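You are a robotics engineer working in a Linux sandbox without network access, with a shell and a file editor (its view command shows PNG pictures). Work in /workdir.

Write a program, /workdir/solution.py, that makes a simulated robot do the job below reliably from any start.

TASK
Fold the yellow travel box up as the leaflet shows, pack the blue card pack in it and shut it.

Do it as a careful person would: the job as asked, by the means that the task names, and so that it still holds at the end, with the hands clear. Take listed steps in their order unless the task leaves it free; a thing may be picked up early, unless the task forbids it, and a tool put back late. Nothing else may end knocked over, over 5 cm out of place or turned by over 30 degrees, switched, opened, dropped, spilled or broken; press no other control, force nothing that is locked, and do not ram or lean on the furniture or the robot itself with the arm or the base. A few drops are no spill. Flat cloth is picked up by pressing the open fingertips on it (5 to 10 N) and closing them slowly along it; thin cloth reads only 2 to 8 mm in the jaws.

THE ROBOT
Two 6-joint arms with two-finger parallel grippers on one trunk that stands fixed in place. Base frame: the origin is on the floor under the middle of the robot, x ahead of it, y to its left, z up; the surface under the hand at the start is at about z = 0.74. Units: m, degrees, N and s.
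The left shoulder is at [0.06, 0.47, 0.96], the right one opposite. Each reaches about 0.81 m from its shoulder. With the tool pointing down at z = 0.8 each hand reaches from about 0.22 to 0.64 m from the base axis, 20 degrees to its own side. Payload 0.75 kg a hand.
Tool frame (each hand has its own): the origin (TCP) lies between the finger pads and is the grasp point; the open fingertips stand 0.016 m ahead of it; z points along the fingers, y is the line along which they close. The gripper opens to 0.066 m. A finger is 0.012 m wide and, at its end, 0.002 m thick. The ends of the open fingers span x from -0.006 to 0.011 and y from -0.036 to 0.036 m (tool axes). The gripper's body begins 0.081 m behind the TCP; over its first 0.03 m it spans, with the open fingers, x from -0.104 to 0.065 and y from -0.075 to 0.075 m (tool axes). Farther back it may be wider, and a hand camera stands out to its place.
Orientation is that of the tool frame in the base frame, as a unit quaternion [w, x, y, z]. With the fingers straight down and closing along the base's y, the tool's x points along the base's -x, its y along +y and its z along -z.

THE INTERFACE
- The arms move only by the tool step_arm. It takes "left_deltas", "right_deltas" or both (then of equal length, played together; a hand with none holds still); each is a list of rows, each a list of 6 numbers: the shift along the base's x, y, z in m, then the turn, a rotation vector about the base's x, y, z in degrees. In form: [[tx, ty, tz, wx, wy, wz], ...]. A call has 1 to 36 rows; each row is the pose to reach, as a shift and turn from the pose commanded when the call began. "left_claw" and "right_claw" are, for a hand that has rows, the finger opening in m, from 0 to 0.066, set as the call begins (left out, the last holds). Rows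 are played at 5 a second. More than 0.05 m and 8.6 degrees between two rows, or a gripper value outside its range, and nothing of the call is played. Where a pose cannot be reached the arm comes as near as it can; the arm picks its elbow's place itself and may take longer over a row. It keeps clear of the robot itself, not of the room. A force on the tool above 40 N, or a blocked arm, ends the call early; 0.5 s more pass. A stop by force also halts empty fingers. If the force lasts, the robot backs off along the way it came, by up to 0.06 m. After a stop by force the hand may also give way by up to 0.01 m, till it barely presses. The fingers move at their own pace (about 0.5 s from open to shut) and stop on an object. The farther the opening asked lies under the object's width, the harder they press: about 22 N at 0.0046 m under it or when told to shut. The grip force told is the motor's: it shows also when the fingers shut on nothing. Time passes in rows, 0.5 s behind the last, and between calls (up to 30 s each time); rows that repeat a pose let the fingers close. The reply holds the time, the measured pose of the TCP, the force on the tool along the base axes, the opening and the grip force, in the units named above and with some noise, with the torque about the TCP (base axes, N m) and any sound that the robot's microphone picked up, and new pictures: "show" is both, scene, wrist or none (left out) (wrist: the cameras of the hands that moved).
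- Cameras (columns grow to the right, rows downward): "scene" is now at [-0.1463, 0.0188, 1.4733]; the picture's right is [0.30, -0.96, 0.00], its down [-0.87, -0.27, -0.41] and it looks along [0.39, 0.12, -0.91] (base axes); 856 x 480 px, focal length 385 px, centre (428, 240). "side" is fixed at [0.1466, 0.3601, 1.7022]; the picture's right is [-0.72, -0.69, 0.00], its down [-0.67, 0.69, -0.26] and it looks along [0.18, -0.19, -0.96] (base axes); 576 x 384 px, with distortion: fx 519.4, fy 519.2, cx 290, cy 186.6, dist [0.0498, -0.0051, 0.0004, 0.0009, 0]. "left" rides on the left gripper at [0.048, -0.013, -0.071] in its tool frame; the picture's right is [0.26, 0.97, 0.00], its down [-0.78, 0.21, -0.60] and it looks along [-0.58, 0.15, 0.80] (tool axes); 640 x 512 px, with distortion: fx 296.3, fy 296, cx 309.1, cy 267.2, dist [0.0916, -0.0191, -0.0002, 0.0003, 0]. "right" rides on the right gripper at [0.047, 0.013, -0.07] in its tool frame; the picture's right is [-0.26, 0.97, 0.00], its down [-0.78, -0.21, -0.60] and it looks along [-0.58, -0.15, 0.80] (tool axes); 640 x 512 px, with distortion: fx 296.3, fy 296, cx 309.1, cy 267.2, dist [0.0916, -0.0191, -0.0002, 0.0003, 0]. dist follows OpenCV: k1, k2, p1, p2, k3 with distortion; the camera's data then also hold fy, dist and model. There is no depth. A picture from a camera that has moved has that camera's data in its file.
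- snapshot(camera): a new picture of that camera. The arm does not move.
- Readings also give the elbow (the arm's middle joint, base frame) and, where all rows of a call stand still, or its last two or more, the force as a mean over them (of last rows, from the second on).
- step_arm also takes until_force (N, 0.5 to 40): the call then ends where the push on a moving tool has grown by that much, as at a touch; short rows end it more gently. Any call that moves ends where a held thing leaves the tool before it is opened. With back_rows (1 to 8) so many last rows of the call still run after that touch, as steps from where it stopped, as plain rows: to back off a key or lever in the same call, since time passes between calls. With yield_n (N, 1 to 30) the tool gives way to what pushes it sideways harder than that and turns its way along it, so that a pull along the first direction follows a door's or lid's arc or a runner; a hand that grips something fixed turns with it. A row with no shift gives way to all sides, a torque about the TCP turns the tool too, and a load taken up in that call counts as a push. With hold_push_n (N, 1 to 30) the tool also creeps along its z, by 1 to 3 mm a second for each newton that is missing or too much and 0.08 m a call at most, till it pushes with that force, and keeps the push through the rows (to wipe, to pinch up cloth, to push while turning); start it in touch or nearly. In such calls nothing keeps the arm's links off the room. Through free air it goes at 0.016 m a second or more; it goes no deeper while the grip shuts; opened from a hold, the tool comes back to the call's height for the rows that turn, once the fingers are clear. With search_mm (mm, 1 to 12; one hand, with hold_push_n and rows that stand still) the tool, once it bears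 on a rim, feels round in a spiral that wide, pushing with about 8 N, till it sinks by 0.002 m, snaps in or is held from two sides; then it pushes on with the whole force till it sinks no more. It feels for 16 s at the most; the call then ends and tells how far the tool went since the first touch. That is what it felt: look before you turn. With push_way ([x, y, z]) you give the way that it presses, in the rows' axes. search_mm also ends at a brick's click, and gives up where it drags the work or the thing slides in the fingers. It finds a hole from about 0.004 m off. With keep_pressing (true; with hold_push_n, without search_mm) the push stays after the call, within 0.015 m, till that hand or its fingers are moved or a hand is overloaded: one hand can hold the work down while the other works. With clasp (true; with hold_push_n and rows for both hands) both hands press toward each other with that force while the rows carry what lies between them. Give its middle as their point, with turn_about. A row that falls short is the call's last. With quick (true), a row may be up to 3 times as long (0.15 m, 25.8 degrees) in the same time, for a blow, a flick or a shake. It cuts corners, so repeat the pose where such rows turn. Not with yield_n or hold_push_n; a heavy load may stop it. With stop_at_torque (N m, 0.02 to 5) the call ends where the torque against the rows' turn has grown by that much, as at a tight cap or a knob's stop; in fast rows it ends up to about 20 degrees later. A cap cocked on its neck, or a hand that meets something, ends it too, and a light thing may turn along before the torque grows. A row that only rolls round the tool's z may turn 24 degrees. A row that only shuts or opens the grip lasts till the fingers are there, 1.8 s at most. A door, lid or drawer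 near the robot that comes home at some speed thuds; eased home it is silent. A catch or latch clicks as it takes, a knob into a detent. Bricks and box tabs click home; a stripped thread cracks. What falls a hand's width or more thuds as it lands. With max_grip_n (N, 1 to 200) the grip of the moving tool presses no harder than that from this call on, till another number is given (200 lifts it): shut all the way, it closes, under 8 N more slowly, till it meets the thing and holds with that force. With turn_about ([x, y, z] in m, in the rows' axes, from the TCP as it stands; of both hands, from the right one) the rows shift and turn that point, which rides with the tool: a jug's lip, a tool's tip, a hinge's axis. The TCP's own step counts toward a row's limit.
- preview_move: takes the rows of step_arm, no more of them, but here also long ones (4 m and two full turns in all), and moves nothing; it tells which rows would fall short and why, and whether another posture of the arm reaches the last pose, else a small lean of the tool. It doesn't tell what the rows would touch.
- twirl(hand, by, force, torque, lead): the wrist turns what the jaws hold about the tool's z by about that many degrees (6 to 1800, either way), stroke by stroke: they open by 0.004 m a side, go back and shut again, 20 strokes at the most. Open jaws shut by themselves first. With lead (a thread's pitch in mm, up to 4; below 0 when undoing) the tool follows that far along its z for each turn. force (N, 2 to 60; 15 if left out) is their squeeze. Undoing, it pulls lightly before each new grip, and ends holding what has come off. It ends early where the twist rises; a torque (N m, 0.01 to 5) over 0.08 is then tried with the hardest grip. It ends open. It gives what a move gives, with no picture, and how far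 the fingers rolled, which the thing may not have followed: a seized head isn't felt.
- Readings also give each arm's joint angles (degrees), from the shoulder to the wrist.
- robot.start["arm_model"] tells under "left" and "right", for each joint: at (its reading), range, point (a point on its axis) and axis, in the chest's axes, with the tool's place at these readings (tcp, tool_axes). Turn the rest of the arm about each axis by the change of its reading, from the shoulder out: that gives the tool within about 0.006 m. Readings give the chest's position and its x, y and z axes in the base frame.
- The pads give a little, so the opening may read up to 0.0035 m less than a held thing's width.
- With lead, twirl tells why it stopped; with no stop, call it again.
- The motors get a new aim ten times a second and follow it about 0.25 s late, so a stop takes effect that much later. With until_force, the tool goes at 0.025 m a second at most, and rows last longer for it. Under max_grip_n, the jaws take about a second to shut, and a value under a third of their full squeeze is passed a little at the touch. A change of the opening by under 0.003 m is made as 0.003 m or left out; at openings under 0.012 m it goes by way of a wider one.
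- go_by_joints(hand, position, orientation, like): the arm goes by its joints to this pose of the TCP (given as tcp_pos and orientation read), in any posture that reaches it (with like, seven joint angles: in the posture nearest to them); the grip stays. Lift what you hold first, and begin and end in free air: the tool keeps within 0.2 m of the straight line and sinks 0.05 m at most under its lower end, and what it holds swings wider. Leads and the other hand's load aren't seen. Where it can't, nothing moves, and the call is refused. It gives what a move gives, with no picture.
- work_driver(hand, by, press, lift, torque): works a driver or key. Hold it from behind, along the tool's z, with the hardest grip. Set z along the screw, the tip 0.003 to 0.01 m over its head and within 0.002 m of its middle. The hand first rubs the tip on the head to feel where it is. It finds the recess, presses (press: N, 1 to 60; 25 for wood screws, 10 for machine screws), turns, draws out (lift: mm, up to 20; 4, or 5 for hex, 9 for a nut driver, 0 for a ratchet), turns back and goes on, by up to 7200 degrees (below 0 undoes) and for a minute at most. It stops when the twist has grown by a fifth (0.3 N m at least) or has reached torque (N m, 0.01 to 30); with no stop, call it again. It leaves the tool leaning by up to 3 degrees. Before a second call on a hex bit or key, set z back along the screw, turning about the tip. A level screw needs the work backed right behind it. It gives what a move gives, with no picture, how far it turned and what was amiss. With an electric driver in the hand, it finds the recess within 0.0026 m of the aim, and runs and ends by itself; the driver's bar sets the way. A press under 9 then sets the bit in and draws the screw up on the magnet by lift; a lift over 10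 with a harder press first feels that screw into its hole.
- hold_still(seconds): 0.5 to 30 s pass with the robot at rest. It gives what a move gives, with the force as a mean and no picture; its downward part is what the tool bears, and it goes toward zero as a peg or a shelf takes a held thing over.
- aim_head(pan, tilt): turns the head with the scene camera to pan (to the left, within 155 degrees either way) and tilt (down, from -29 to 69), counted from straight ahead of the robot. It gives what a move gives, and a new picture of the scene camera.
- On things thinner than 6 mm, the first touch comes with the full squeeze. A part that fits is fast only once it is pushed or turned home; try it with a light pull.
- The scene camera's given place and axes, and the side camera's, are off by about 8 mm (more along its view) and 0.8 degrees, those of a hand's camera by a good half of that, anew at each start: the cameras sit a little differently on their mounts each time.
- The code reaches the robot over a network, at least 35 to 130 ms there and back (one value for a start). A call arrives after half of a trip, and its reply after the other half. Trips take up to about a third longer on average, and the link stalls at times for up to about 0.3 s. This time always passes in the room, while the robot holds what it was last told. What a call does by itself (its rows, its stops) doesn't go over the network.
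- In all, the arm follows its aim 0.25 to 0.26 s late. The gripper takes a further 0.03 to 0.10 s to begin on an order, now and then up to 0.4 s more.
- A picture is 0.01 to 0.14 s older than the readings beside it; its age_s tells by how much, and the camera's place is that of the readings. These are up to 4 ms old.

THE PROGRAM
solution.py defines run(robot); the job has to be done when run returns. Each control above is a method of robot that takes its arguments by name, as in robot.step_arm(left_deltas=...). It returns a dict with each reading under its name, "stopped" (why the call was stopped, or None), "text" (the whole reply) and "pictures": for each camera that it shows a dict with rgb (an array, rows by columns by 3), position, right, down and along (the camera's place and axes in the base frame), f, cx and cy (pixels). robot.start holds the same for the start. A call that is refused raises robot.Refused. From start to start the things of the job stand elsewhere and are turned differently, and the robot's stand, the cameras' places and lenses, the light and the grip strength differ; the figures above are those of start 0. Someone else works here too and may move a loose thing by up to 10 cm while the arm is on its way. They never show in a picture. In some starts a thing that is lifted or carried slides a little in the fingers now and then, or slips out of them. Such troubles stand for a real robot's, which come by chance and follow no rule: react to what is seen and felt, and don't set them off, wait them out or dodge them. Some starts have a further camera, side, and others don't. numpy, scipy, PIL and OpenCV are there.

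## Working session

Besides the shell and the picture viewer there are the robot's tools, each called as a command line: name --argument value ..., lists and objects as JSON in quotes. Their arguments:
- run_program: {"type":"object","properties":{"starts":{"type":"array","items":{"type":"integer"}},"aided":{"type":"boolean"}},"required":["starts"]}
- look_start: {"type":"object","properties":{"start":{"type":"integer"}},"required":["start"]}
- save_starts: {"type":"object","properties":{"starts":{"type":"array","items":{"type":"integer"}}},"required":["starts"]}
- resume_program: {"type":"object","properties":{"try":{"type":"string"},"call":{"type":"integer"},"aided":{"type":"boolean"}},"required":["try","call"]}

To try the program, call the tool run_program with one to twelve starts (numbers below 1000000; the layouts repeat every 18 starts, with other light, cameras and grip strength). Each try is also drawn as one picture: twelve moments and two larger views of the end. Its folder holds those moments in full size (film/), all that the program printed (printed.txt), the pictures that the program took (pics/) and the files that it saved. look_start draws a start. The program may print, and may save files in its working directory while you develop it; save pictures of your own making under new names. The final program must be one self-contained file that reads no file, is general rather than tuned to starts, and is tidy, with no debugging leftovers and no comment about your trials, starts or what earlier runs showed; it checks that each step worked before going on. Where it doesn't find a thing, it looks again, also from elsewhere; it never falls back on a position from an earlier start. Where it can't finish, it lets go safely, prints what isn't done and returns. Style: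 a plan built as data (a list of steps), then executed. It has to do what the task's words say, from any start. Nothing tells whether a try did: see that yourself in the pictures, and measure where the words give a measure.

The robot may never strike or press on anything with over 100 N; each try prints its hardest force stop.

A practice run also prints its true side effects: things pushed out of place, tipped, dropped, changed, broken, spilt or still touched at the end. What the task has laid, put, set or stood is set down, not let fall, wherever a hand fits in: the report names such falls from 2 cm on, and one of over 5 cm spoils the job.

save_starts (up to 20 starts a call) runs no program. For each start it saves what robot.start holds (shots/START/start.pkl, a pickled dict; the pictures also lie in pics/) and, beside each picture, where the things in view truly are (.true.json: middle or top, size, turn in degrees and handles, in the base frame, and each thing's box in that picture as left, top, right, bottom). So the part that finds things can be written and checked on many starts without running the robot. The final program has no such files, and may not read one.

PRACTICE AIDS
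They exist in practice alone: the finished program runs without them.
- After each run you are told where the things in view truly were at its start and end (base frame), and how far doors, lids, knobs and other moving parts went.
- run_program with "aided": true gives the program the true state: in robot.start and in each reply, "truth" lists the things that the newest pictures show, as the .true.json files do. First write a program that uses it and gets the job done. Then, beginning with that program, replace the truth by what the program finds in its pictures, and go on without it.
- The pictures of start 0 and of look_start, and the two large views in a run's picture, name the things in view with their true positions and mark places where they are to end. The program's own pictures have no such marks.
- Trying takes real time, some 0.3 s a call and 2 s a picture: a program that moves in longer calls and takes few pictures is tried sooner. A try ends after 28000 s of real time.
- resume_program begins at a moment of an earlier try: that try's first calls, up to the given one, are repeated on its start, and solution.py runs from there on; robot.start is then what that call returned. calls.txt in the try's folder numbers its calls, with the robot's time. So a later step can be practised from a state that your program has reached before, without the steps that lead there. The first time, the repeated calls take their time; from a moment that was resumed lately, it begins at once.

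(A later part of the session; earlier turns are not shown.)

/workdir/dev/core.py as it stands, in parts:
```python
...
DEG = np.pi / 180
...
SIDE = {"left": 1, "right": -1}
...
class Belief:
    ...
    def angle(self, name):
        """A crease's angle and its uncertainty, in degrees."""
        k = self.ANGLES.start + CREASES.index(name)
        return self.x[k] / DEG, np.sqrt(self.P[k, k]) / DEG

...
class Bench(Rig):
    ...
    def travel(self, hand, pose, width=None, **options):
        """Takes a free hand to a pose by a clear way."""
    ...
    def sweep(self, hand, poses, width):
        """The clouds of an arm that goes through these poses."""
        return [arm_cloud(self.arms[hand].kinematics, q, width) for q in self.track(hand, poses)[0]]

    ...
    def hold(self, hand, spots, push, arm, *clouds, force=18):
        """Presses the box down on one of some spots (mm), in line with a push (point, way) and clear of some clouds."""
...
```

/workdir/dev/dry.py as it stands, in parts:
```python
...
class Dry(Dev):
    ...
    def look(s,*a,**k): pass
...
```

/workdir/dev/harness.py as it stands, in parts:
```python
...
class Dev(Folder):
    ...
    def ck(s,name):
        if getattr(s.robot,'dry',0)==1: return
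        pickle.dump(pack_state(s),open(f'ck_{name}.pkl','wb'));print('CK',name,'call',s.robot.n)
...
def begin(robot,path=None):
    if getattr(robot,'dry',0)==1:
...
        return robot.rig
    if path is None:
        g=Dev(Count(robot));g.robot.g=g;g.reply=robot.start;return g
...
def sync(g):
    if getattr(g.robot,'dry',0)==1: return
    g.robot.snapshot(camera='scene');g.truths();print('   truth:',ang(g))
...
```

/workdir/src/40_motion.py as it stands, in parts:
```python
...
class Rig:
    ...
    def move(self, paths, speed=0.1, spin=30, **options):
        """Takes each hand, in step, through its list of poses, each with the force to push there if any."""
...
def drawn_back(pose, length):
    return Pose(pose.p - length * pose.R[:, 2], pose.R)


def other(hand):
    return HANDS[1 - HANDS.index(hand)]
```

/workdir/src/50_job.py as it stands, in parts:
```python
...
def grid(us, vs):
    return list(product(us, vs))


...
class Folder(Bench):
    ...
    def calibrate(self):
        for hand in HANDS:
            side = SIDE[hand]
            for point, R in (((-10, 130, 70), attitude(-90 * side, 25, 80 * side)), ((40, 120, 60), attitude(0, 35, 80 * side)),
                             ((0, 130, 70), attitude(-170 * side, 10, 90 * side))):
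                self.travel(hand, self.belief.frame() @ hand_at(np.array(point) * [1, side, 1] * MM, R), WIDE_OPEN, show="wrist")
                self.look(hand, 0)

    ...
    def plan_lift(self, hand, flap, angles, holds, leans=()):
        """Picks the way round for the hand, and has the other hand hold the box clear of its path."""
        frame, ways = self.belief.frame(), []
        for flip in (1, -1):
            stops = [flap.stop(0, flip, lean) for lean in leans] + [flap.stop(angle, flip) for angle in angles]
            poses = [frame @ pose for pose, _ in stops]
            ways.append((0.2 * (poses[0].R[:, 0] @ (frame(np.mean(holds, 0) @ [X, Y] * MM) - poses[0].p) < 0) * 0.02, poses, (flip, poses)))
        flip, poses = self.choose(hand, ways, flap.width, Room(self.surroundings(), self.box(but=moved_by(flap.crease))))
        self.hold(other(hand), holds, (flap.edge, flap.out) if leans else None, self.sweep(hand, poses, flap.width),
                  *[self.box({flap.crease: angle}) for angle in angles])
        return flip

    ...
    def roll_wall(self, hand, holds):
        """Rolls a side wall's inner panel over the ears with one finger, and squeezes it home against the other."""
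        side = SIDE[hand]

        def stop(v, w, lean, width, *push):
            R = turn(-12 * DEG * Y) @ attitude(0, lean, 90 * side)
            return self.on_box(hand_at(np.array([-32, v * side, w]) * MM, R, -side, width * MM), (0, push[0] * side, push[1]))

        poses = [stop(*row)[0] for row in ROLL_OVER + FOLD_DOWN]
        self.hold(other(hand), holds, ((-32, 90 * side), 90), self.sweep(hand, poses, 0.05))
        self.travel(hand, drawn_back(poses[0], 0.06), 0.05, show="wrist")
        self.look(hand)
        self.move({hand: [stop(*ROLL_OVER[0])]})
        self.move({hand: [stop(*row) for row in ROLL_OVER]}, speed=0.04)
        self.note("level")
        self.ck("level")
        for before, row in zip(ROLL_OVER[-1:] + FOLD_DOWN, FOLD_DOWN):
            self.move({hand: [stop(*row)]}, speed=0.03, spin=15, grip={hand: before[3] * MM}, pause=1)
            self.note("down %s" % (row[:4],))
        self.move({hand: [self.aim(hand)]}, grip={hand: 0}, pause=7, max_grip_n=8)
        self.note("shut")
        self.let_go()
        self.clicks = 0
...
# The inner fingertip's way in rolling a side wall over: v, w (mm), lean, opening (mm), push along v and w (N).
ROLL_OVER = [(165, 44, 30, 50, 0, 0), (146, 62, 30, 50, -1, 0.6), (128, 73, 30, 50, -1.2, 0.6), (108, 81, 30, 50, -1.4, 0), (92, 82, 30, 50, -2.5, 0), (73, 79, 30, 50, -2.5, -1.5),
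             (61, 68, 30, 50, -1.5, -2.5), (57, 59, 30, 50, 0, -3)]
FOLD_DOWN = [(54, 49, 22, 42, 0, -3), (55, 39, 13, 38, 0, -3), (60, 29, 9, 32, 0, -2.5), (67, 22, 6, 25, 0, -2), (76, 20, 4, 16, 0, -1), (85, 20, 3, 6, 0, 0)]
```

```bash
cd /workdir && cat dev/harness.py dev/dry.py dev/f5.py dev/build.py dev/p.sh dev/opt.py dev/opt3.py
```

```text
# ---- development harness
import pickle,os,time,glob
np.set_printoptions(precision=2,suppress=True,linewidth=170)
def overlay(belief,view,gamma=.75):
    im=(255*(view.rgb/255.)**gamma).astype(np.uint8).copy();cam=belief.camera(view)[0];poses=belief.poses()
    P=np.array([poses[NAMES[k]](p) for k,p in zip(BLANK.panel,BLANK.point)]);px=view.project(cam,P)
    ok=view.inside(px)&(cam.inverse()(P)[:,2]>.02);lab,reach=BLANK.cast(poses,cam.p,unit(P-cam.p));ok&=reach>np.linalg.norm(P-cam.p,axis=1)-.004
    for q in px[ok]: im[int(q[1]+.5),int(q[0]+.5)]=(255,0,0)
    for q in getattr(view,'matched',[]):
        if view.inside(q): im[int(q[1]+.5),int(q[0]+.5)]=(0,0,255)
    return im
def sheet(ims,fn,cols=3):
    h=max(i.shape[0] for i in ims);w=max(i.shape[1] for i in ims);W=np.zeros((h*((len(ims)+cols-1)//cols),w*cols,3),np.uint8)
    for k,i in enumerate(ims): W[k//cols*h:k//cols*h+i.shape[0],k%cols*w:k%cols*w+i.shape[1]]=i
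    cv2.imwrite(fn,W[...,::-1])
LOG=[]
class Count:
    """counts calls like calls.txt does"""
    def __init__(s,robot,n=0): s._r=robot;s.n=n;s.start=robot.start;s.truth={}
    def __getattr__(s,k):
        if k in('dry','g'): return None
        f=getattr(s._r,k)
        def call(**kw):
            s.n+=1;r=f(**kw)
            if 'left_tcp_pos' in r and getattr(s,'g',None):
                [a.read(r) for a in s.g.arms.values()];LOG.append((s.n,k,{h:(a.kinematics.solve(a.command,a.joints)[0],a.joints,a.force,np.array(r[h+'_moment']),a.aim) for h,a in s.g.arms.items()}));pickle.dump(LOG,open('log.pkl','wb'))
            for key,val in r.items():
                if key not in s.start and key not in('pictures','truth','stopped','text','taken') and 'mean' not in key and 'allow' not in key and 'heard' not in key: print('  KEY',s.n,key,val)
            if r.get('pictures'): s.truth={t['name'].replace('yellow travel box ','').replace(' wall','').replace(' lid',''):t for t in r.get('truth',[])}
            for line in r.get('text','').splitlines():
                if re.search('sound|hear|click|thud|micro|crack',line): print('  SOUND',s.n,line[:150])
            return r
        return call
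def ang(g,names=None):
    T=g.robot.truth;b=T.get('yellow travel box')
    short=lambda n:''.join(w[0] for w in n.split()) if ' ' in n else n
    return (f"box {b['centre']} {b['yaw']+90:.0f} t{b['tilt']} " if b else '')+' '.join(f"{short(n)}={t['now']:.0f}" for n,t in sorted(T.items()) if 'now' in t and (abs(t['now'])>=.5 if names is None else n in names))
def checkpoint(g,name,extra=None):
    r=g.robot;g.robot=None;rep=g.reply;g.reply=None
    pickle.dump((r.n,{h:{k:(v if not isinstance(v,Pose) else (v.p,v.R)) for k,v in a.__dict__.items() if k!='kinematics'} for h,a in g.arms.items()},g.belief.x,g.belief.P,getattr(g,'start0',None) or {k:v for k,v in r.start.items() if k!='pictures'},extra),open(f'ck_{name}.pkl','wb'));g.robot=r;g.reply=rep
    print('CHECKPOINT',name,'call',r.n)
def restore(robot,path):
    n,arms,x,P,st,extra=pickle.load(open(path,'rb'))
    c=Count(robot,n);c.start=st;g=Rig(c);c.g=g;g.start0=st;g.belief.x,g.belief.P=x,P
    for h,d in arms.items():
        for k,v in d.items(): setattr(g.arms[h],k,Pose(*v) if isinstance(v,tuple) else v)
    g.reply=robot.start;g.extra=extra
    return g
SHOTS=[]
def shot(g,cam,tag='',crop=True):
    v=g.view(cam);im=(255*(v.rgb/255.)**.75).astype(np.uint8)
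    if cam=='scene':
        c=v.project(v.stated,g.belief.frame()([0.03,0,.04])).astype(int);x0=np.clip(c[0]-100,0,im.shape[1]-200);y0=np.clip(c[1]-80,0,im.shape[0]-160)
        im=cv2.resize(im[y0:y0+160,x0:x0+200],(480,384),interpolation=cv2.INTER_CUBIC)
    else: im=cv2.resize(im[::-1,::-1],(480,384),interpolation=cv2.INTER_AREA)
    im=im.copy();cv2.putText(im,f'{len(SHOTS)} {cam} {tag}',(5,16),0,.55,(255,255,255),1);SHOTS.append(im);sheet(SHOTS,'sheet.png',4)
    print(f'[{len(SHOTS)-1}] {tag}:',ang(g));return v
def tip(g,h,finger=0):
    return (g.belief.frame().inverse()@g.tool(h))([TIP_X,finger*g.arms[h].width/2,TIP_Z])*1e3
def B(g,p,R,finger=0,width=0): return g.belief.frame()@hand_at(np.array(p)*MM,R,finger,width)
def calib(robot):
    g=Rig(Count(robot));g.robot.g=g;b=g.belief
    for h in HANDS: g.jump(h,Pose([.33,.3*SIDE[h],1.0],attitude(-30*SIDE[h])))
    g.take(g.robot.aim_head(pan=5,tilt=55));v=g.view('scene',g.reply)
    sc,x,y,yaw=find_blank(b,v);b.place(x,y,yaw,20*MM,2*DEG);b.fit(v,b.box_edges)
    for h in HANDS:
        s=SIDE[h]
        for k,(p,R) in enumerate([((0,60*s,130),attitude(-20*s,10,120*s)),((-20,110*s,70),attitude(-90*s,30,100*s)),((30,120*s,60),attitude(0,35,90*s))]):
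            g.move({h:[B(g,p,R)]},speed=.2,spin=40,show='wrist');v=g.view(h,g.reply)
            if k==0: b.fit(v,b.finger_edges)
            n=b.fit(v,b.box_edges)
        g.move({h:[B(g,(0,220*s,120),attitude(-40*s,30,90*s))]},speed=.2,spin=40)
    return g
def F(g,f): return g.belief.frame().R@np.array(f,float)
def low(g,p,R,width=0,fingers=(1,-1)):
    "pose with the lowest tip corner at box point p (mm)"
    c=np.array([finger_corner(0,s,0,f,width) for s in(-1,1) for f in fingers])@R.T;k=c[c[:,2]<c[:,2].min()+1e-4].mean(0)
    return g.belief.frame()@Pose(np.array(p)*MM-k,R)
def lowtip(g,h):
    T=g.belief.frame().inverse()@g.tool(h);c=T(np.array([finger_corner(0,s,0,f,g.arms[h].width) for s in(-1,1) for f in (1,-1)]));return c[c[:,2]<c[:,2].min()+1e-3].mean(0)*1e3
def look(g,h,tag=''):
    b=g.belief;b.doubt(2*MM,1*DEG);v=shot(g,h,tag);n=b.fit(v,b.box_edges);return n
def zoom(g,h,finger,tag=''):
    v=g.view(h,g.reply if g.reply.get('pictures',{}).get(h) else None);b=g.belief
    c=v.project(b.camera(v)[0],g.tool(h)([TIP_X,finger*g.arms[h].width/2,TIP_Z])).astype(int);a=(255*(v.rgb/255.)**.6).astype(np.uint8)
    im=cv2.resize(cv2.getRectSubPix(a,(125,100),(float(c[0]),float(c[1])))[::-1,::-1],(300,240),interpolation=cv2.INTER_CUBIC).copy()
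    cv2.putText(im,tag,(5,16),0,.55,(255,255,255),1);SHOTS.append(im);sheet(SHOTS,'sheet.png',5)
# ---- job harness
VIEWS=[]
def pack_state(g):
    enc=lambda v:('POSE',v.p,v.R) if isinstance(v,Pose) else v
    return dict(n=g.robot.n,arms={h:{k:enc(v) for k,v in a.__dict__.items() if k!='kinematics'} for h,a in g.arms.items()},x=g.belief.x.copy(),P=g.belief.P.copy(),
      own={k:enc(v) for k,v in g.__dict__.items() if k not in('robot','arms','belief','reply')},start={k:v for k,v in g.robot.start.items() if k not in('pictures','truth')})
def unpack_state(g,d):
    dec=lambda v:Pose(*v[1:]) if isinstance(v,tuple) and len(v)==3 and isinstance(v[0],str) and v[0]=='POSE' else v
    g.belief.x,g.belief.P=d['x'].copy(),d['P'].copy()
    for h,a in d['arms'].items():
        for k,v in a.items(): setattr(g.arms[h],k,dec(v))
    for k,v in d['own'].items(): setattr(g,k,dec(v))
class Dev(Folder):
    verbose=True;active='left'
    def view(s,camera,reply=None):
        reply=reply or s.robot.snapshot(camera=camera);v=super().view(camera,reply)
        if getattr(s.robot,'dry',0)!=1:
            os.makedirs('views',exist_ok=True);pickle.dump(dict(camera=camera,picture=reply['pictures'][camera],state=pack_state(s),truth=s.robot.truth),open(f'views/{s.robot.n:03d}_{camera}.pkl','wb'))
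        return v
    def ck(s,name):
        if getattr(s.robot,'dry',0)==1: return
        pickle.dump(pack_state(s),open(f'ck_{name}.pkl','wb'));print('CK',name,'call',s.robot.n)
    def choose(s,hand,*a,**k):
        r=super().choose(hand,*a,**k)
        if s.verbose:
            t=''
            if isinstance(r,Pose):
                z=-r.R[:,2];t='tip %s lean %.0f to %.0f cube %.0f'%((r([TIP_X,0,TIP_Z])*1e3).round(),np.arccos(min(1,z[2]))/DEG,np.arctan2(z[1],z[0])/DEG,np.arctan2(r.R[1,0],r.R[0,0])/DEG)
            if isinstance(r,tuple) and isinstance(r[0],np.ndarray):
                z=-r[0][:,2];t='lean %.0f to %.0f cube %.0f %s'%(np.arccos(min(1,z[2]))/DEG,np.arctan2(z[1],z[0])/DEG,np.arctan2(r[0][1,0],r[0][0,0])/DEG,r[1])
            elif isinstance(r,tuple) and isinstance(r[0],Pose) and isinstance(r[1],list): t='along %s x %s'%(r[0].R[:,2],r[0].R[:,0])
            elif isinstance(r,tuple) and isinstance(r[0],Pose):
                r0=r[0];z=-r0.R[:,2];t='tip %s lean %.0f to %.0f cube %.0f %s'%((r0([TIP_X,0,TIP_Z])*1e3).round(),np.arccos(min(1,z[2]))/DEG,np.arctan2(z[1],z[0])/DEG,np.arctan2(r0.R[1,0],r0.R[0,0])/DEG,'stays'*r[1])
            elif isinstance(r,tuple) and isinstance(r[0],tuple): t=r[0]
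            elif isinstance(r,tuple): t=[x for x in r if isinstance(x,(int,float))]
            print('  chose',hand,'clear %.0f cost %.1f ease %.0f'%(s.chosen[0]*1e3,s.chosen[1]*1e3,s.chosen[2]),t)
        return r
    def truths(s):
        "true angles into the belief"
        for n in CREASES:
            t=s.robot.truth.get(TRUE.get(n,n))
            if t: s.belief.expect(n,t['now'],1.5)
    def note(s,tag,cam=None):
        if getattr(s.robot,'dry',0)==1: return
        h=other(s.holder) if s.holder else s.active;v=s.view(cam or h);a=s.arms[h];f=s.belief.frame().R.T@a.force
        print(f'[{len(SHOTS)}] {tag}: tip',lowtip(s,h).round(1),'f',f.round(),'w %.0f'%(a.width*1e3),ang(s),'| bel %.0f %.0f %.0f seen %d %.2f'%(*s.belief.frame().p[:2]*1e3,s.belief.x[35]/DEG,*getattr(s,'seen',(0,0))))
        im=(255*(v.rgb/255.)**.7).astype(np.uint8)
        if v.camera=='scene':
            c=v.project(v.stated,s.belief.frame()([0.02,0,.06])).astype(int);x0=np.clip(c[0]-100,0,im.shape[1]-200);y0=np.clip(c[1]-80,0,im.shape[0]-160);im=cv2.resize(im[y0:y0+160,x0:x0+200],(400,320),interpolation=cv2.INTER_CUBIC)
        else: im=cv2.resize(im[::-1,::-1],(400,320),interpolation=cv2.INTER_AREA)
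        im=im.copy();cv2.putText(im,f'{len(SHOTS)} {tag}',(5,16),0,.55,(255,255,255),1);SHOTS.append(im);sheet(SHOTS,'sheet.png',4)
TRUE={'tuck':'tuck flap'}
def begin(robot,path=None):
    if getattr(robot,'dry',0)==1:
        if path and os.environ.get('CK'): unpack_state(robot.rig,load_state(path))
        return robot.rig
    if path is None:
        g=Dev(Count(robot));g.robot.g=g;g.reply=robot.start;return g
    d=load_state(path);c=Count(robot,d['n']);c.start=d['start'];g=Dev(c);c.g=g;unpack_state(g,d);g.reply={};return g
def load_view(fn):
    d=pickle.load(open(fn,'rb'))
    class R: start=d['state']['start'];n=0;truth=d['truth'];dry=1
    g=Dev(R);unpack_state(g,d['state']);return g,g.view(d['camera'],{'pictures':{d['camera']:d['picture']}})
def tipzoom(fn,finger=1,half=30,scale=6):
    g,v=load_view(fn);h=v.camera;b=g.belief;cam=b.camera(v)[0];T=g.tool(h);w=g.arms[h].width
    c=v.project(cam,T([TIP_X,finger*w/2,TIP_Z]));a=(255*(v.rgb/255.)**.55).astype(np.uint8)
    im=cv2.resize(cv2.getRectSubPix(a,(2*half,2*half),(float(c[0]),float(c[1])))[::-1,::-1],None,fx=scale,fy=scale,interpolation=cv2.INTER_CUBIC).copy()
    cv2.putText(im,os.path.basename(fn)[:3],(5,16),0,.55,(255,255,255),1);return im


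def true_angle(g,n):
    if getattr(g.robot,'dry',0)==1: return g.belief.angle(n)[0]
    t=g.robot.truth.get(TRUE.get(n,n));return t['now'] if t else g.belief.angle(n)[0]
def until(g,n,least,f,tries=4):
    for k in range(tries):
        f()
        a=true_angle(g,n)
        if a>=least: return
        if getattr(g.robot,'dry',0)!=1: g.truths()
    raise Failed(n+' not up')
def sync(g):
    if getattr(g.robot,'dry',0)==1: return
    g.robot.snapshot(camera='scene');g.truths();print('   truth:',ang(g))
def load_state(path):
    d=pickle.load(open('/workdir/runs/'+path,'rb'));return d.get('state',d)
"""dry run: python3 dev/dry.py devfile layouts..."""
import sys,json;sys.path.insert(0,'/workdir/dev')
from core import *
import core
class DryRobot:
    dry=1;n=0;truth={};rows=0
    def hold_still(s,seconds): s.rows+=5*seconds;return {}
class Dry(Dev):
    def follow(s,rows,grip=None,pause=0,**o):
        for h,w in (grip or {}).items(): s.arms[h].width=w
        n=len(next(iter(rows.values())));s.robot.rows+=n+pause+3;s.robot.n+=1;worst=1
        for k in range(n):
            for h,p in rows.items():
                a=s.arms[h];old=a.kinematics.pose(a.aim);a.aim=a.joints=p[k][0];a.push=p[k][1];g=old.gap(a.kinematics.pose(a.aim))
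                if g[0]>.046 or g[1]>8*DEG: print('   BIG ROW',g)
                if a.aim[4]<8*DEG: s.warn(f'{h} wrist straight')
            if k%2==0 or k==n-1:
                for h in rows:
                    b=s.body(h);c=cKDTree(s.body(other(h))).query(b,distance_upper_bound=.03)[0].min()
                    if c<.012: s.warn(f'hands {c*1e3:.0f}')
                    c=cKDTree(ROBOT_PLATE).query(b,distance_upper_bound=.03)[0].min()
                    if c<.012: s.warn(f'plate {h} {c*1e3:.0f}')
        s.reply={}
    warned=None
    def warn(s,t):
        k=(s.robot.n,t.split()[0])
        if k!=s.warned: print('   WARN call',s.robot.n,t)
        s.warned=k
    def jump(s,h,pose): a=s.arms[h];a.joints=a.kinematics.posture(pose)[0];a.anchor()
    def take(s,r): pass
    def picture(s,c): return None
    def look(s,*a,**k): pass
    def truths(s): pass
    def survey(s):
        for h in HANDS: s.jump(h,parking(h))
    def calibrate_roughly(s):
        f=s.belief.fit;s.belief.fit=lambda *a:None;L=s.leaflet;core.find_leaflet=lambda *a:L;super().calibrate_roughly()
def make(n):
    st=pickle.load(open(f'/workdir/shots/{n}/start.pkl','rb'));r=DryRobot();r.start=st;g=r.rig=Dry(r);b=g.belief
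    d=json.load(open(f'/workdir/shots/{n}/pics/000_scene.true.json'));d=d if isinstance(d,list) else d['things'];T={t['name']:t for t in d}
    t=T['yellow travel box'];b.place(*t['centre'][:2],(t['yaw']+90)*DEG,.001,.01);t=T['blue card pack'];g.pack=Pose([*t['centre'][:2],TABLE_Z],turn((t['yaw']+90)*DEG*Z))
    g.leaflet=FL(b,Rig.view(g,'scene',st));g.reply={}
    def fp(*a):
        p=g.aim('right').p
        return 1,(Pose([*PACK_SPOT,TABLE_Z],g.pack.R) if np.linalg.norm(p[:2]-PACK_SPOT)<.02 else g.pack)
    core.find_pack=fp
    return r
FL=find_leaflet
if __name__=='__main__':
    ns=dict(core.__dict__);exec(open(sys.argv[1]).read(),ns)
    for n in sys.argv[2:]:
        r=make(int(n));t=time.time();print('== layout',n)
        if len(sys.argv)>4: r.rig.verbose=False
        try: ns['run'](r)
        except Failed as e:
            import traceback;print('   FAILED',e,[f.name for f in traceback.extract_tb(e.__traceback__)][1:])
        print('   calls',r.n,'robot time %.0f cpu %.0f'%(r.rows/5,time.time()-t))
def run(robot):
    g=begin(robot,'042_start10/ck_nudged.pkl');sync(g)
    g.twist('left',lid_back(16));sync(g);g.ck('lid_back')
    for h in ('right','left'):
        s=SIDE[h];holds=grid((-20,-10,0,15),-s*np.array([0,20,30,40]))
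        if h=='left': g.twist('right',lid_back(45));sync(g);g.ck('lid_back2')
        g.scoop(h,side_flap(h),70,holds);sync(g);g.ck(h+'_up')
        g.roll_wall(h,holds);sync(g);g.ck(h+'_down')
import sys,glob
s=''.join(open(f).read() for f in sorted(glob.glob('/workdir/src/*.py')))
open('/workdir/dev/core.py','w').write(s+'\n'+open('/workdir/dev/harness.py').read())
if len(sys.argv)>1: s+='\n'+open('/workdir/dev/harness.py').read()+'\n'+open(sys.argv[1]).read()
open('/workdir/solution.py','w').write(s)
compile(s,'solution.py','exec')
#!/bin/bash
# compact print of a run: p.sh NNN [head lines]
cat /workdir/runs/$1_*/printed.txt | sed -E 's/box \[([^,]*), ([^,]*), [^]]*\]/box \1 \2/; s/; the commanded.*//' | cut -c1-${3:-190} | head -${2:-1000}
"""offline search of attitudes for a sweep"""
import sys;sys.path.insert(0,'/workdir/dev')
from dry import *
from scipy.optimize import differential_evolution
HAND_BODY = cKDTree(gripper_cloud(0)[gripper_cloud(0)[:, 2] < -50 * MM])
FING=CLOSED_FINGERS[::2]
def score(g,hand,name,spots,angles,x,detail=False,wback=.5,frames=None):
    side=SIDE[hand];moving=[e for e in CREASES if name in carried_by(e)]
    A,Bb=attitude(x[2]*side,x[0],x[1]*side),attitude((x[2]+x[5])*side,x[3],x[4]*side)
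    key=(name,tuple(angles));C=g.__dict__.setdefault('cache',{})
    if key not in C:
        st=[fold(g.belief.frame(),g.belief.angles()|{name:a*DEG}) for a in angles]
        C[key]=(st,[np.vstack([p[e](PANEL_CLOUDS[e][::3]) for e in moving]) for p in st],cKDTree(np.vstack([g.box(but=moving),g.surroundings()])))
    st,cards,tree=C[key];poses=[];backs=[];cl=[];own=[];tab=[]
    for k,P in enumerate(st):
        t=k/(len(st)-1);R=g.belief.frame().R@Pose(R=A).toward(Pose(R=Bb),t).R;spot=np.array(spots[0])*(1-t)+np.array(spots[1])*t
        pose=hand_at(P[name](np.array([*spot,0])*MM),R);n=P[name].R[:,2];d=np.full(len(FING),-1.)
        for e in moving:
            l=(P[e].inverse()@pose)(FING);d=np.maximum(d,np.where(BLANK.label(l)==NAMES.index(e),l[:,2],-1))
        backs.append(TIP_Z-FING[d>d.max()-.0005,2].min());pose=Pose(pose.p-(d.max()+CARD/2)*n,R);poses.append(pose)
        c=pose(gripper_cloud(0));cl.append(min(.025,tree.query(c,distance_upper_bound=.03)[0].min()));tab.append(pose(HAND_BODY.data)[:,2].min()-TABLE_Z)
        own.append(min(.025,HAND_BODY.query(pose.inverse()(cards[k]),distance_upper_bound=.03)[0].min()))
    ease=min(g.track(hand,[Pose(p.p+[dx,dy,0],p.R) for p in poses[::2]+poses[-1:]])[1] for dx,dy in ((.012,.012),(-.012,-.012)))/DEG
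    s=min(min(cl),min(own),min(tab))*1e3-wback*np.mean(backs[:3])*1e3-.6*max(0,14-ease)-.02*(abs(x[0]-x[3])+abs(x[1]-x[4])+abs(x[5]))
    if detail: return 's %.1f'%s,np.round(x),'clear',(np.array(cl)*1e3).round(),'own %.0f tab %.0f ease %.0f'%(min(own)*1e3,min(tab)*1e3,ease),'back',(np.array(backs)*1e3).round()
    return -s
def search(g,hand,name,spots,angles,bounds=None,seed=0,**k):
    bounds=bounds or [(10,65),(30,150),(-200,200),(10,65),(30,150),(-70,70)]
    r=differential_evolution(lambda x:score(g,hand,name,spots,angles,x,**k),bounds,popsize=8,maxiter=22,seed=seed,polish=False,tol=0)
    print(hand,name,*score(g,hand,name,spots,angles,np.round(r.x/5)*5,True,**k),flush=True)
def state(x=.4,y=.02,**a):
    r=make(10);g=r.rig;g.survey();g.pack=Pose([*PACK_SPOT,TABLE_Z]);g.belief.place(x,y,0,.001,.01)
    for n,v in a.items(): g.belief.expect(n.replace('_',' '),v,1)
    return g
"""offline search of Sweep tilts with any number of keys"""
from opt import *
from dataclasses import replace
def score3(g,hand,sw,angles,x,detail=False,wback=(.5,0)):
    side=SIDE[hand];name=sw.crease;moving=moved_by(name);sw=replace(sw,tilts=np.reshape(x,(-1,3)))
    key=(name,tuple(angles));C=g.__dict__.setdefault('cache',{})
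    if key not in C:
        st=[fold(g.belief.frame(),g.belief.angles()|{name:a*DEG}) for a in angles]
        C[key]=(st,[np.vstack([p[e](PANEL_CLOUDS[e][::3]) for e in moving]) for p in st],cKDTree(np.vstack([g.box(but=moving),g.surroundings()])))
    st,cards,tree=C[key];poses=[];backs=[];cl=[];own=[];tab=[]
    for k,P in enumerate(st):
        hd,le,to=sw.between(sw.tilts,angles[k]);R=g.belief.frame().R@attitude(hd*side,le,to*side)
        pose=hand_at(P[name](sw.spot(angles[k])),R);n=P[name].R[:,2];d=np.full(len(FING),-1.)
        for e in [e for e in moving if P[e].R[:,2]@n>.7]:
            l=(P[e].inverse()@pose)(FING);d=np.maximum(d,np.where(BLANK.label(l)==NAMES.index(e),l[:,2],-1))
        backs.append(TIP_Z-FING[d>d.max()-.0005,2].min());pose=Pose(pose.p-(d.max()+CARD/2)*n,R);poses.append(pose)
        c=pose(gripper_cloud(0));cl.append(min(.02,tree.query(c,distance_upper_bound=.03)[0].min()));tab.append(pose(HAND_BODY.data)[:,2].min()-TABLE_Z)
        own.append(min(.025,HAND_BODY.query(pose.inverse()(cards[k]),distance_upper_bound=.03)[0].min()))
    ease=min(g.track(hand,[Pose(p.p+[dx,dy,0],p.R) for p in poses[::2]+poses[-1:]])[1] for dx,dy in ((.012,.012),(-.012,-.012)))/DEG
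    wb=np.linspace(*wback,len(backs));turned=np.abs(np.diff(sw.tilts,axis=0)).sum()
    s=min(min(cl),min(own),min(tab))*1e3+.2*np.mean(cl)*1e3-np.mean(wb*backs)*1e3-.6*max(0,14-ease)-.02*turned
    if detail: return 's %.1f'%s,np.reshape(x,(-1,3)).astype(int).tolist(),'clear',(np.array(cl)*1e3).round(),'own %.0f tab %.0f ease %.0f'%(min(own)*1e3,min(tab)*1e3,ease),'back',(np.array(backs)*1e3).round()
    return -s
def search3(g,hand,sw,angles,span=(40,20,35),seed=0,**k):
    x0=np.ravel(sw.tilts).astype(float);sp=np.tile(span,len(sw.tilts));print('now',*score3(g,hand,sw,angles,x0,True,**k),flush=True)
    r=differential_evolution(lambda x:score3(g,hand,sw,angles,x,**k),list(zip(x0-sp,x0+sp)),x0=x0,popsize=6,maxiter=28,seed=seed,polish=False,tol=0)
    print(hand,sw.crease,*score3(g,hand,sw,angles,np.round(r.x/5)*5,True,**k),flush=True)
```

```bash
cd /workdir && dev/p.sh 047 40 175; echo; dev/p.sh 046 30 175; echo; dev/p.sh 043 30 175
```

```text
   truth: box 0.421 0.036 -9 t0 back=91 front=88 lbe=86 lw=18 lid=7 rbe=90 rfe=90 ri=2 rt=-1 rw=0
  chose right clear 25 cost 0.0 ease 9 along [-0.57  0.82  0.  ] x [ 0.82  0.57 -0.  ]
  chose left clear 13 cost 2.9 ease 24 tip [-5.  0.  1.] lean 15 to 160 cube 1 
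[0] pinched: tip [ 52.1 -67.5  61.6] f [-1. -2.  2.] w 1 box 0.421 0.037 -9 t0 back=92 front=88 lbe=86 lfe=91 lid=6 rbe=90 rfe=90 ri=0 rt=-1 rw=0 | bel 421 45 -8 seen 154 0.74
[1] bent: tip [ 62.9 -68.4  57.7] f [ 1. -1.  1.] w 1 box 0.42 0.037 -9 t0 back=92 front=88 lbe=86 lfe=91 lid=-47 rbe=90 rfe=90 ri=0 rt=-1 rw=0 | bel 421 45 -8 seen 154 0.74
[2] back: tip [ 60.4 -68.3  60.3] f [ 5.  0. -2.] w 1 box 0.42 0.037 -9 t0 back=90 front=88 lbe=86 lfe=91 lid=-26 rbe=90 rfe=90 ri=0 rt=-1 rw=0 | bel 421 45 -8 seen 154 0.74
[3] rest: tip [ 102.5 -130.1   91.2] f [ 3.  2. -3.] w 40 box 0.42 0.037 -9 t0 back=85 front=88 lbe=86 lfe=91 lid=-26 rbe=90 rfe=90 ri=0 rt=-1 | bel 421 45 -8 seen 241 0.83
   truth: box 0.42 0.037 -9 t0 back=85 front=88 lbe=86 lfe=91 lid=-26 rbe=90 rfe=90 ri=0 rt=-1
CK lid_back call 202
  chose right clear 25 cost 4.0 ease 15 [-1]
  chose left clear 20 cost 3.1 ease 26 tip [ 0. 20.  1.] lean 15 to 125 cube -91 
[4] wedged 4.9 -2.1 3.1: tip [  -3.1 -185.4    2.1] f [ 2.  2. -2.] w 56 box 0.422 0.037 -9 t0 back=84 front=88 lbe=86 lfe=91 lid=-26 rbe=90 rfe=90 ri=1 ro=3 rt=2 | bel 423 45
[5] right outer: tip [ -8.9 -96.5  83.1] f [-3. -3.  1.] w 56 box 0.422 0.037 -9 t0 back=84 front=88 lbe=86 lfe=91 lid=-26 rbe=90 rfe=90 ri=6 ro=82 rt=6 | bel 423 45 -8 seen 6
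[6] rest 44: tip [  -8.1 -188.    76.6] f [ 2.  2. -1.] w 56 box 0.422 0.037 -9 t0 back=84 front=88 lbe=86 lfe=91 lid=-26 rbe=90 rfe=90 ri=1 ro=42 rt=1 | bel 422 46 -8 seen 16
   truth: box 0.422 0.037 -9 t0 back=84 front=88 lbe=86 lfe=91 lid=-26 rbe=90 rfe=90 ri=1 ro=42 rt=1
CK right_up call 222

[0] push 28: tip [-41.3 -88.   12.3] f [ 1. -0. 30.] w 5 box 0.422 0.041 -4 t1 back=89 front=87 lbe=85 lfe=91 lw=35 lid=3 rfe=90 ri=95 ro=90 rt=86 rw=8 tf=-2 | bel 425 47 -5 s
, -0.0001], [-0.0003, 0.0001, 1.0]]
head pan, tilt: [4.9, 54.9]
  KEY 250 heard click, click
  SOUND 250 heard: click, click
[1] push 34: tip [-41.3 -88.2  12.2] f [-1. -2. 34.] w 5 box 0.422 0.041 -4 t1 back=89 front=87 lbe=85 lfe=91 lw=35 lid=3 rfe=90 ri=93 ro=90 rt=88 rw=8 tf=-2 | bel 425 47 -5 s
[2] open: tip [-40.7 -87.2  12.1] f [ 0. -2. -1.] w 30 box 0.418 0.033 0 t0 back=89 front=87 lbe=85 lfe=91 lw=21 lid=4 rfe=90 ri=92 ro=89 rt=87 rw=8 tf=-2 | bel 425 47 -5 seen
[3] left off: tip [-40.4 -87.1  12.5] f [ 0. -1. -1.] w 30 box 0.418 0.034 1 t0 back=89 front=87 lbe=85 lw=21 lid=4 rfe=90 ri=92 ro=89 rt=87 rw=8 tf=-2 | bel 425 47 -5 seen 11
[4] off: tip [-53.5 -90.6  78.3] f [ 1.  2. -1.] w 30 box 0.418 0.034 1 t0 back=89 front=87 lbe=85 lw=21 lid=4 rfe=90 ri=92 ro=89 rt=87 rw=8 tf=-2 | bel 425 47 -5 seen 111 0.8
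[5] later: tip [-54.8 -89.5  81.5] f [ 2.  2. -1.] w 30 box 0.418 0.034 1 t0 back=89 front=87 lbe=85 lw=21 lid=4 rfe=90 ri=92 ro=89 rt=87 rw=8 tf=-2 | bel 425 47 -5 seen 111 0
   truth: box 0.418 0.034 1 t0 back=89 front=87 lbe=85 lw=21 lid=4 rfe=90 ri=92 ro=89 rt=87 rw=8 tf=-2
CK right_done call 261

   truth: box 0.421 0.036 -9 t0 back=91 front=88 lbe=86 lw=18 lid=7 rbe=90 rfe=90 ri=2 rt=-1 rw=0
  chose right clear 15 cost 0.0 ease 16 [-1]
  chose left clear 10 cost 3.5 ease 25 tip [-10.  40.   1.] lean 15 to 160 cube 1 
[0] wedged 3.1 -1.8 4.3: tip [  -4.9 -185.7    3.2] f [ 2.  2. -2.] w 56 box 0.423 0.038 -8 t0 back=90 front=88 lbe=86 lfe=91 lid=7 rbe=90 rfe=90 ri=1 ro=3 rt=1 rw=0 | bel 423
[1] right outer: tip [-10.3 -96.4  80.6] f [-2. -3.  1.] w 56 box 0.426 0.04 -6 t0 back=79 front=88 lbe=86 lfe=91 lid=4 rbe=90 rfe=90 ri=4 ro=82 rt=4 rw=8 | bel 423 46 -7 seen
[2] rest 46: tip [ -11.6 -188.5   77.4] f [ 2.  2. -1.] w 56 box 0.426 0.04 -6 t0 back=79 front=88 lbe=86 lfe=91 rbe=90 rfe=90 ri=1 ro=42 rt=1 rw=8 | bel 424 46 -6 seen 126 0.
   truth: box 0.426 0.04 -6 t0 back=79 front=88 lbe=86 lfe=91 rbe=90 rfe=90 ri=1 ro=42 rt=1 rw=8
CK right_up call 204
  chose left clear 8 cost 3.8 ease 24 tip [-10.  40.   1.] lean 15 to 125 cube -91 
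[3] level: tip [ -33.7 -102.2   32.8] f [-1. -3.  2.] w 50 box 0.426 0.04 -6 t0 back=80 front=88 lbe=86 lfe=91 rbe=94 rfe=90 ri=14 ro=90 rt=63 rw=8 | bel 425 47 -5 seen 111 0.
CK level call 212
[4] down (54, 49, 22, 42): tip [ -34.2 -100.1   29.1] f [-2. -4.  3.] w 50 box 0.426 0.04 -6 t0 back=81 front=88 lbe=86 lfe=91 rbe=97 rfe=90 ri=20 ro=91 rt=74 rw=8 | bel 425 4
[5] down (55, 39, 12, 38): tip [-35.9 -96.4  29.7] f [-1. -4.  2.] w 42 box 0.426 0.04 -6 t0 back=82 front=88 lbe=86 lw=18 rbe=96 rfe=90 ri=41 ro=90 rt=71 rw=8 | bel 425 47 -5
[6] down (60, 29, 6, 32): tip [-37.5 -96.1  24.3] f [-2. -3.  3.] w 38 box 0.426 0.04 -6 t0 back=82 front=88 lbe=86 lw=18 rbe=91 rfe=90 ri=55 ro=89 rt=75 rw=8 | bel 425 47 -5 
[7] down (67, 21, 2, 25): tip [-38.  -96.1  19.7] f [-2. -3.  2.] w 32 box 0.426 0.04 -6 t0 back=83 front=88 lbe=86 lw=18 rbe=89 rfe=90 ri=66 ro=88 rt=78 rw=8 | bel 425 47 -5 
[8] down (76, 17, 0, 16): tip [-38.6 -82.4  17.4] f [-1. -3.  2.] w 25 box 0.426 0.04 -6 t0 back=83 front=88 lbe=86 lw=18 rbe=89 rfe=90 ri=76 ro=88 rt=79 rw=8 | bel 425 47 -5 
[9] down (85, 16, 0, 6): tip [-40.  -84.6  17.4] f [ 2.  6. -3.] w 14 box 0.426 0.04 -6 t0 back=83 front=88 lbe=86 lw=18 rbe=89 rfe=89 ri=88 ro=89 rt=80 rw=8 | bel 425 47 -5 s
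  KEY 225 stops so far 1, the hardest at 40 N
  KEY 225 stopped in row 1 (left hand) the force on the tool passed its limit at 40 N (the readings are from after the stop)
Traceback (most recent call last):
  File "solution.py", line 1564, in run
    g.roll_wall(h,holds);sync(g);g.ck('right_down')
    ~~~~~~~~~~~^^^^^^^^^
  File "solution.py", line 1348, in roll_wall
    self.move({hand: [self.aim(hand)]}, grip={hand: 0}, pause=5)
    ~~~~~~~~~^^^^^^^^^^^^^^^^^^^^^^^^^^^^^^^^^^^^^^^^^^^^^^^^^^^
```

View /workdir/runs/048_start10/sheet.png

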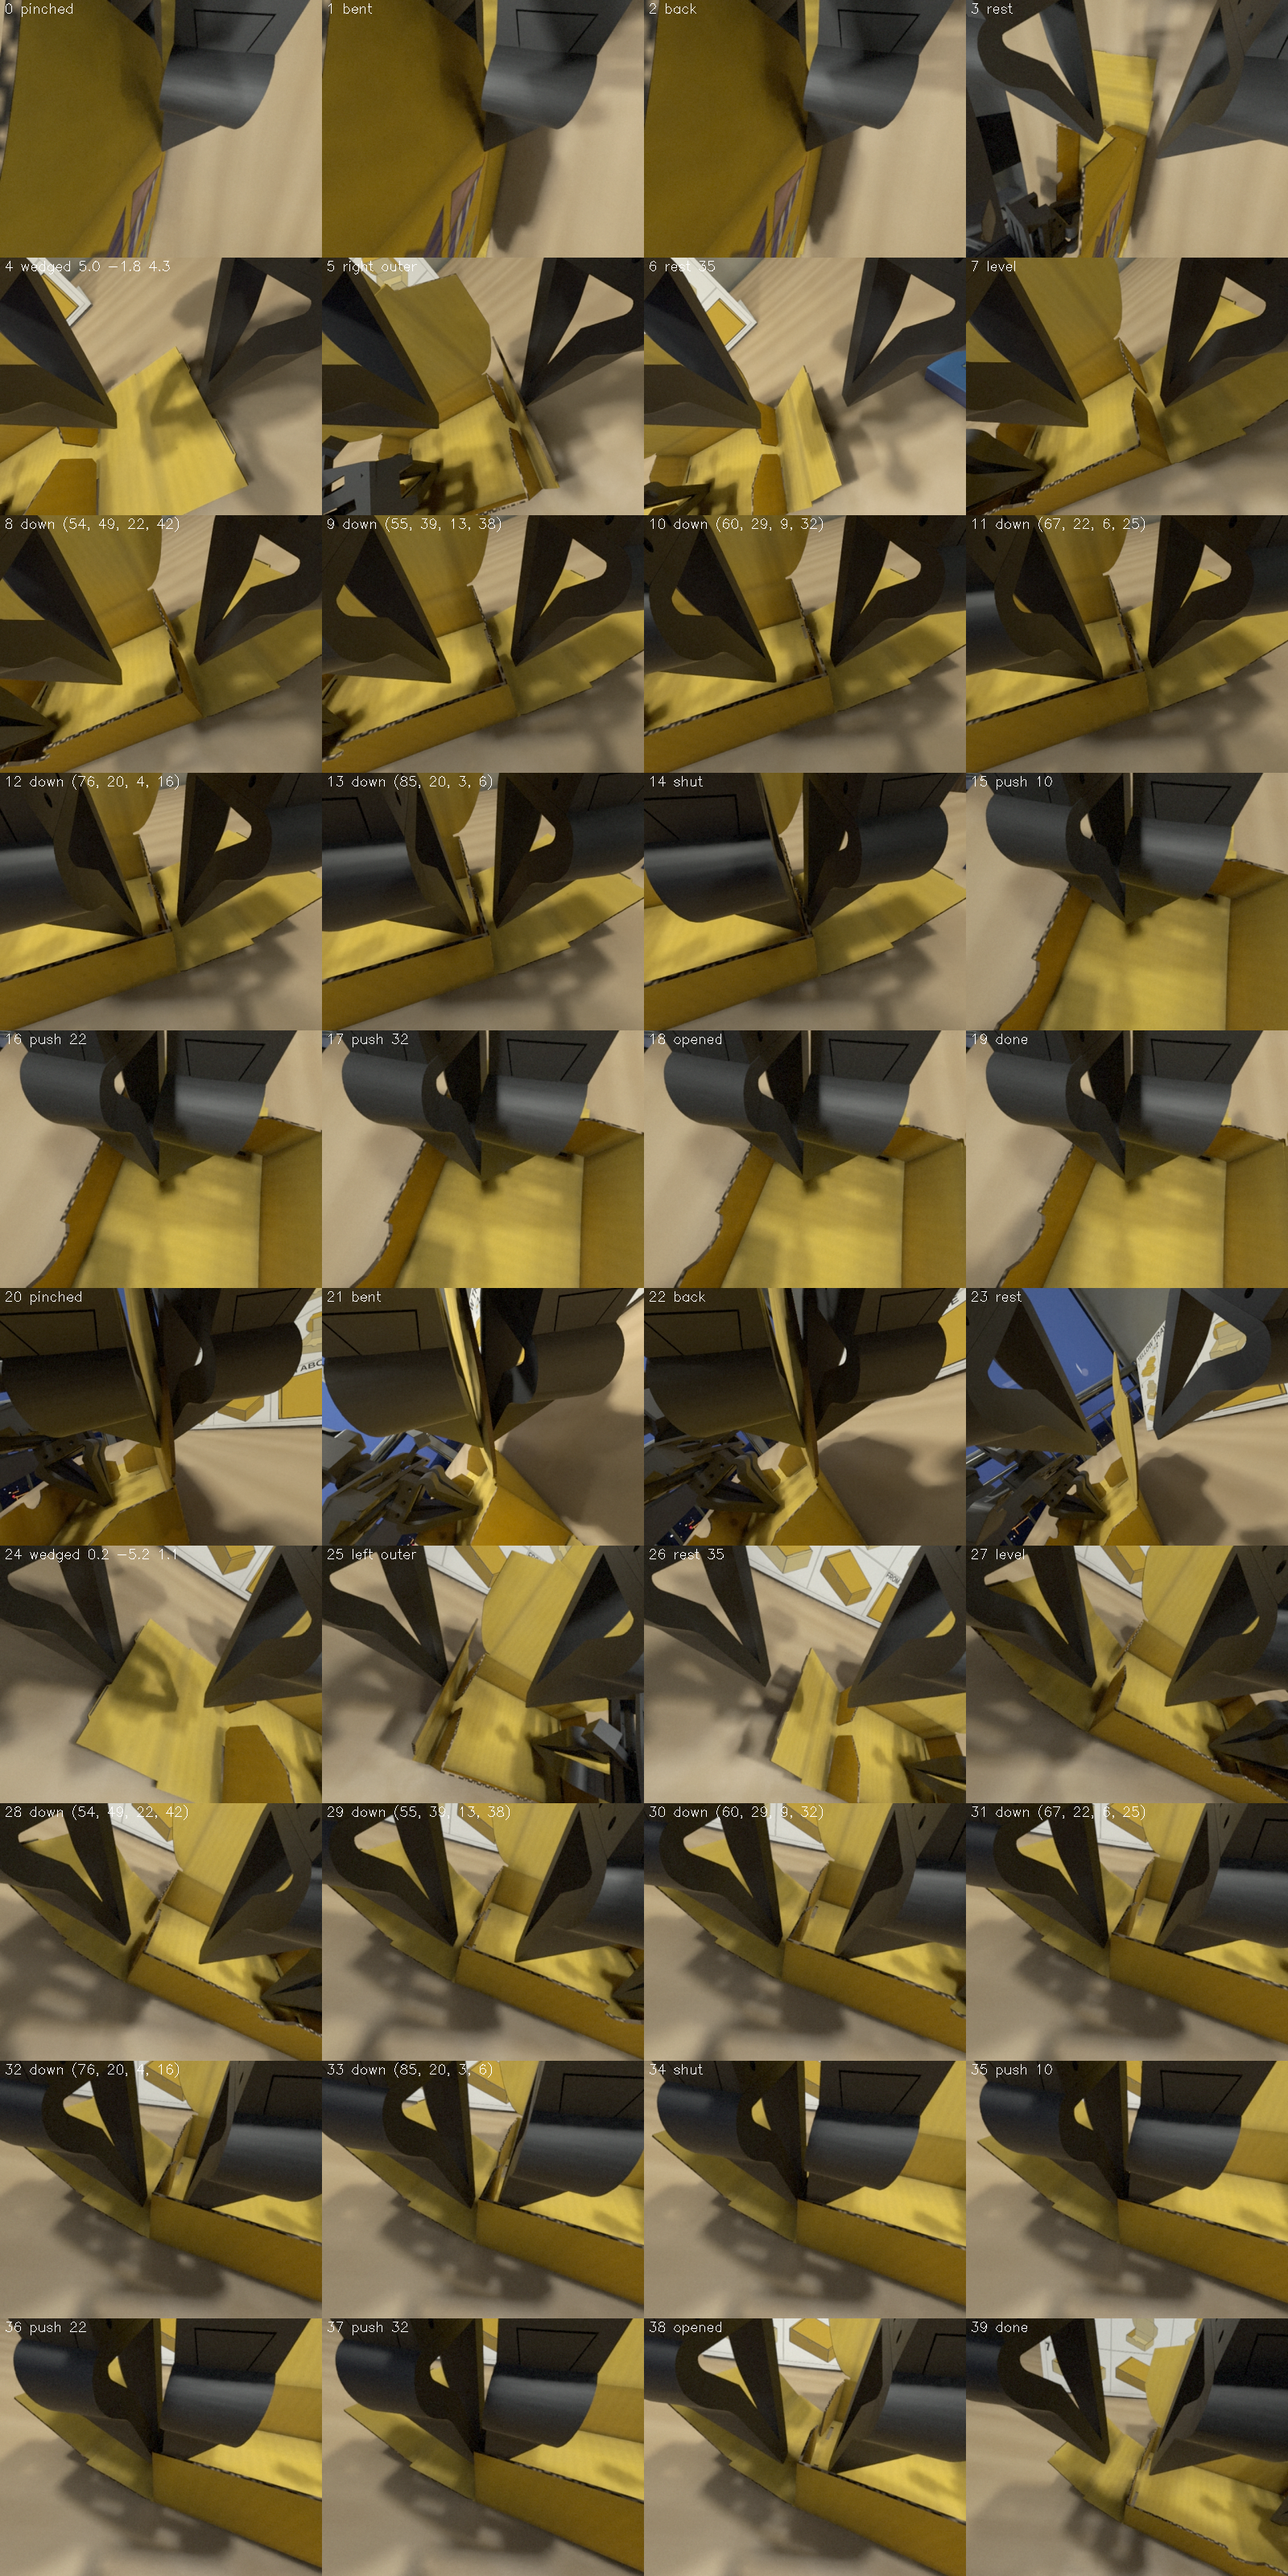

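```bash
cd /workdir && cat > /tmp/e.py <<'EOF'
import sys;sys.path.insert(0,'dev');from sub import *
f='src/50_job.py'
sub(f,'''        poses = [stop(*row)[0] for row in ROLL_OVER + FOLD_DOWN]
        self.hold(other(hand), holds, ((-32, 90 * side), 90), self.sweep(hand, poses, 0.05))
        self.travel(hand, drawn_back(poses[0], 0.06), 0.05, show="wrist")
        self.look(hand)
        self.move({hand: [stop(*ROLL_OVER[0])]})
        self.move({hand: [stop(*row) for row in ROLL_OVER]}, speed=0.04)
''','''        def rising():
            first = np.clip(self.belief.angle(hand + " outer")[0] - 6, 16, 65)
            rows = [(90.6 + 97.4 * np.cos(a), 97.4 * np.sin(a) - 17, 30, 50, -1.2 * np.sin(a), 1.2 * np.cos(a))
                    for a in np.linspace(first, 80, 6) * DEG]
            return [(rows[0][0] + 14, *rows[0][1:4], 0, 0)] + rows + ROLL_OVER

        poses = [stop(*row)[0] for row in rising() + FOLD_DOWN]
        self.hold(other(hand), holds, ((-32, 90 * side), 90), self.sweep(hand, poses, 0.05))
        self.travel(hand, drawn_back(poses[0], 0.06), 0.05, show="wrist")
        self.look(hand)
        self.move({hand: [stop(*rising()[0])]})
        self.move({hand: [stop(*row) for row in rising()]}, speed=0.04)
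''')
sub(f,'''ROLL_OVER = [(165, 44, 30, 50, 0, 0), (146, 62, 30, 50, -1, 0.6), (128, 73, 30, 50, -1.2, 0.6), (108, 81, 30, 50, -1.4, 0), (92, 82, 30, 50, -2.5, 0), (73, 79, 30, 50, -2.5, -1.5),
             (61, 68, 30, 50, -1.5, -2.5), (57, 59, 30, 50, 0, -3)]''','''ROLL_OVER = [(92, 82, 30, 50, -2.5, 0), (73, 79, 30, 50, -2.5, -1.5), (61, 68, 30, 50, -1.5, -2.5), (57, 59, 30, 50, 0, -3)]''')
sub(f,'''        self.hold(other(hand), holds, (flap.edge, flap.out) if leans else None, self.sweep(hand, poses, flap.width),''','''        self.hold(other(hand), holds, (flap.edge, flap.out) if leans else None, self.sweep(hand, poses, flap.width),''')
sub(f,'''        side = SIDE[hand]

        def stop(v, w, lean, width, *push):''','''        side = SIDE[hand]
        self.active = hand

        def stop(v, w, lean, width, *push):''')
EOF
python3 /tmp/e.py
cat > dev/f5.py <<'EOF'
def run(robot):
    g=begin(robot,'048_start10/ck_right_up.pkl');sync(g)
    h='right';s=SIDE[h];holds=grid((-20,-10,0,15),-s*np.array([0,20,30,40]))
    g.roll_wall(h,holds);sync(g);g.ck(h+'_down')
EOF
python3 dev/build.py dev/f5.py && CK=1 python3 dev/dry.py dev/f5.py 10
```

```text
== layout 10
  chose left clear 8 cost 3.6 ease 25 tip [-20.  40.   1.] lean 15 to 115 cube -91 
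   BIG ROW (np.float64(0.03283487624802319), np.float64(0.1455283285484775))
   calls 23 robot time 60 cpu 5
```

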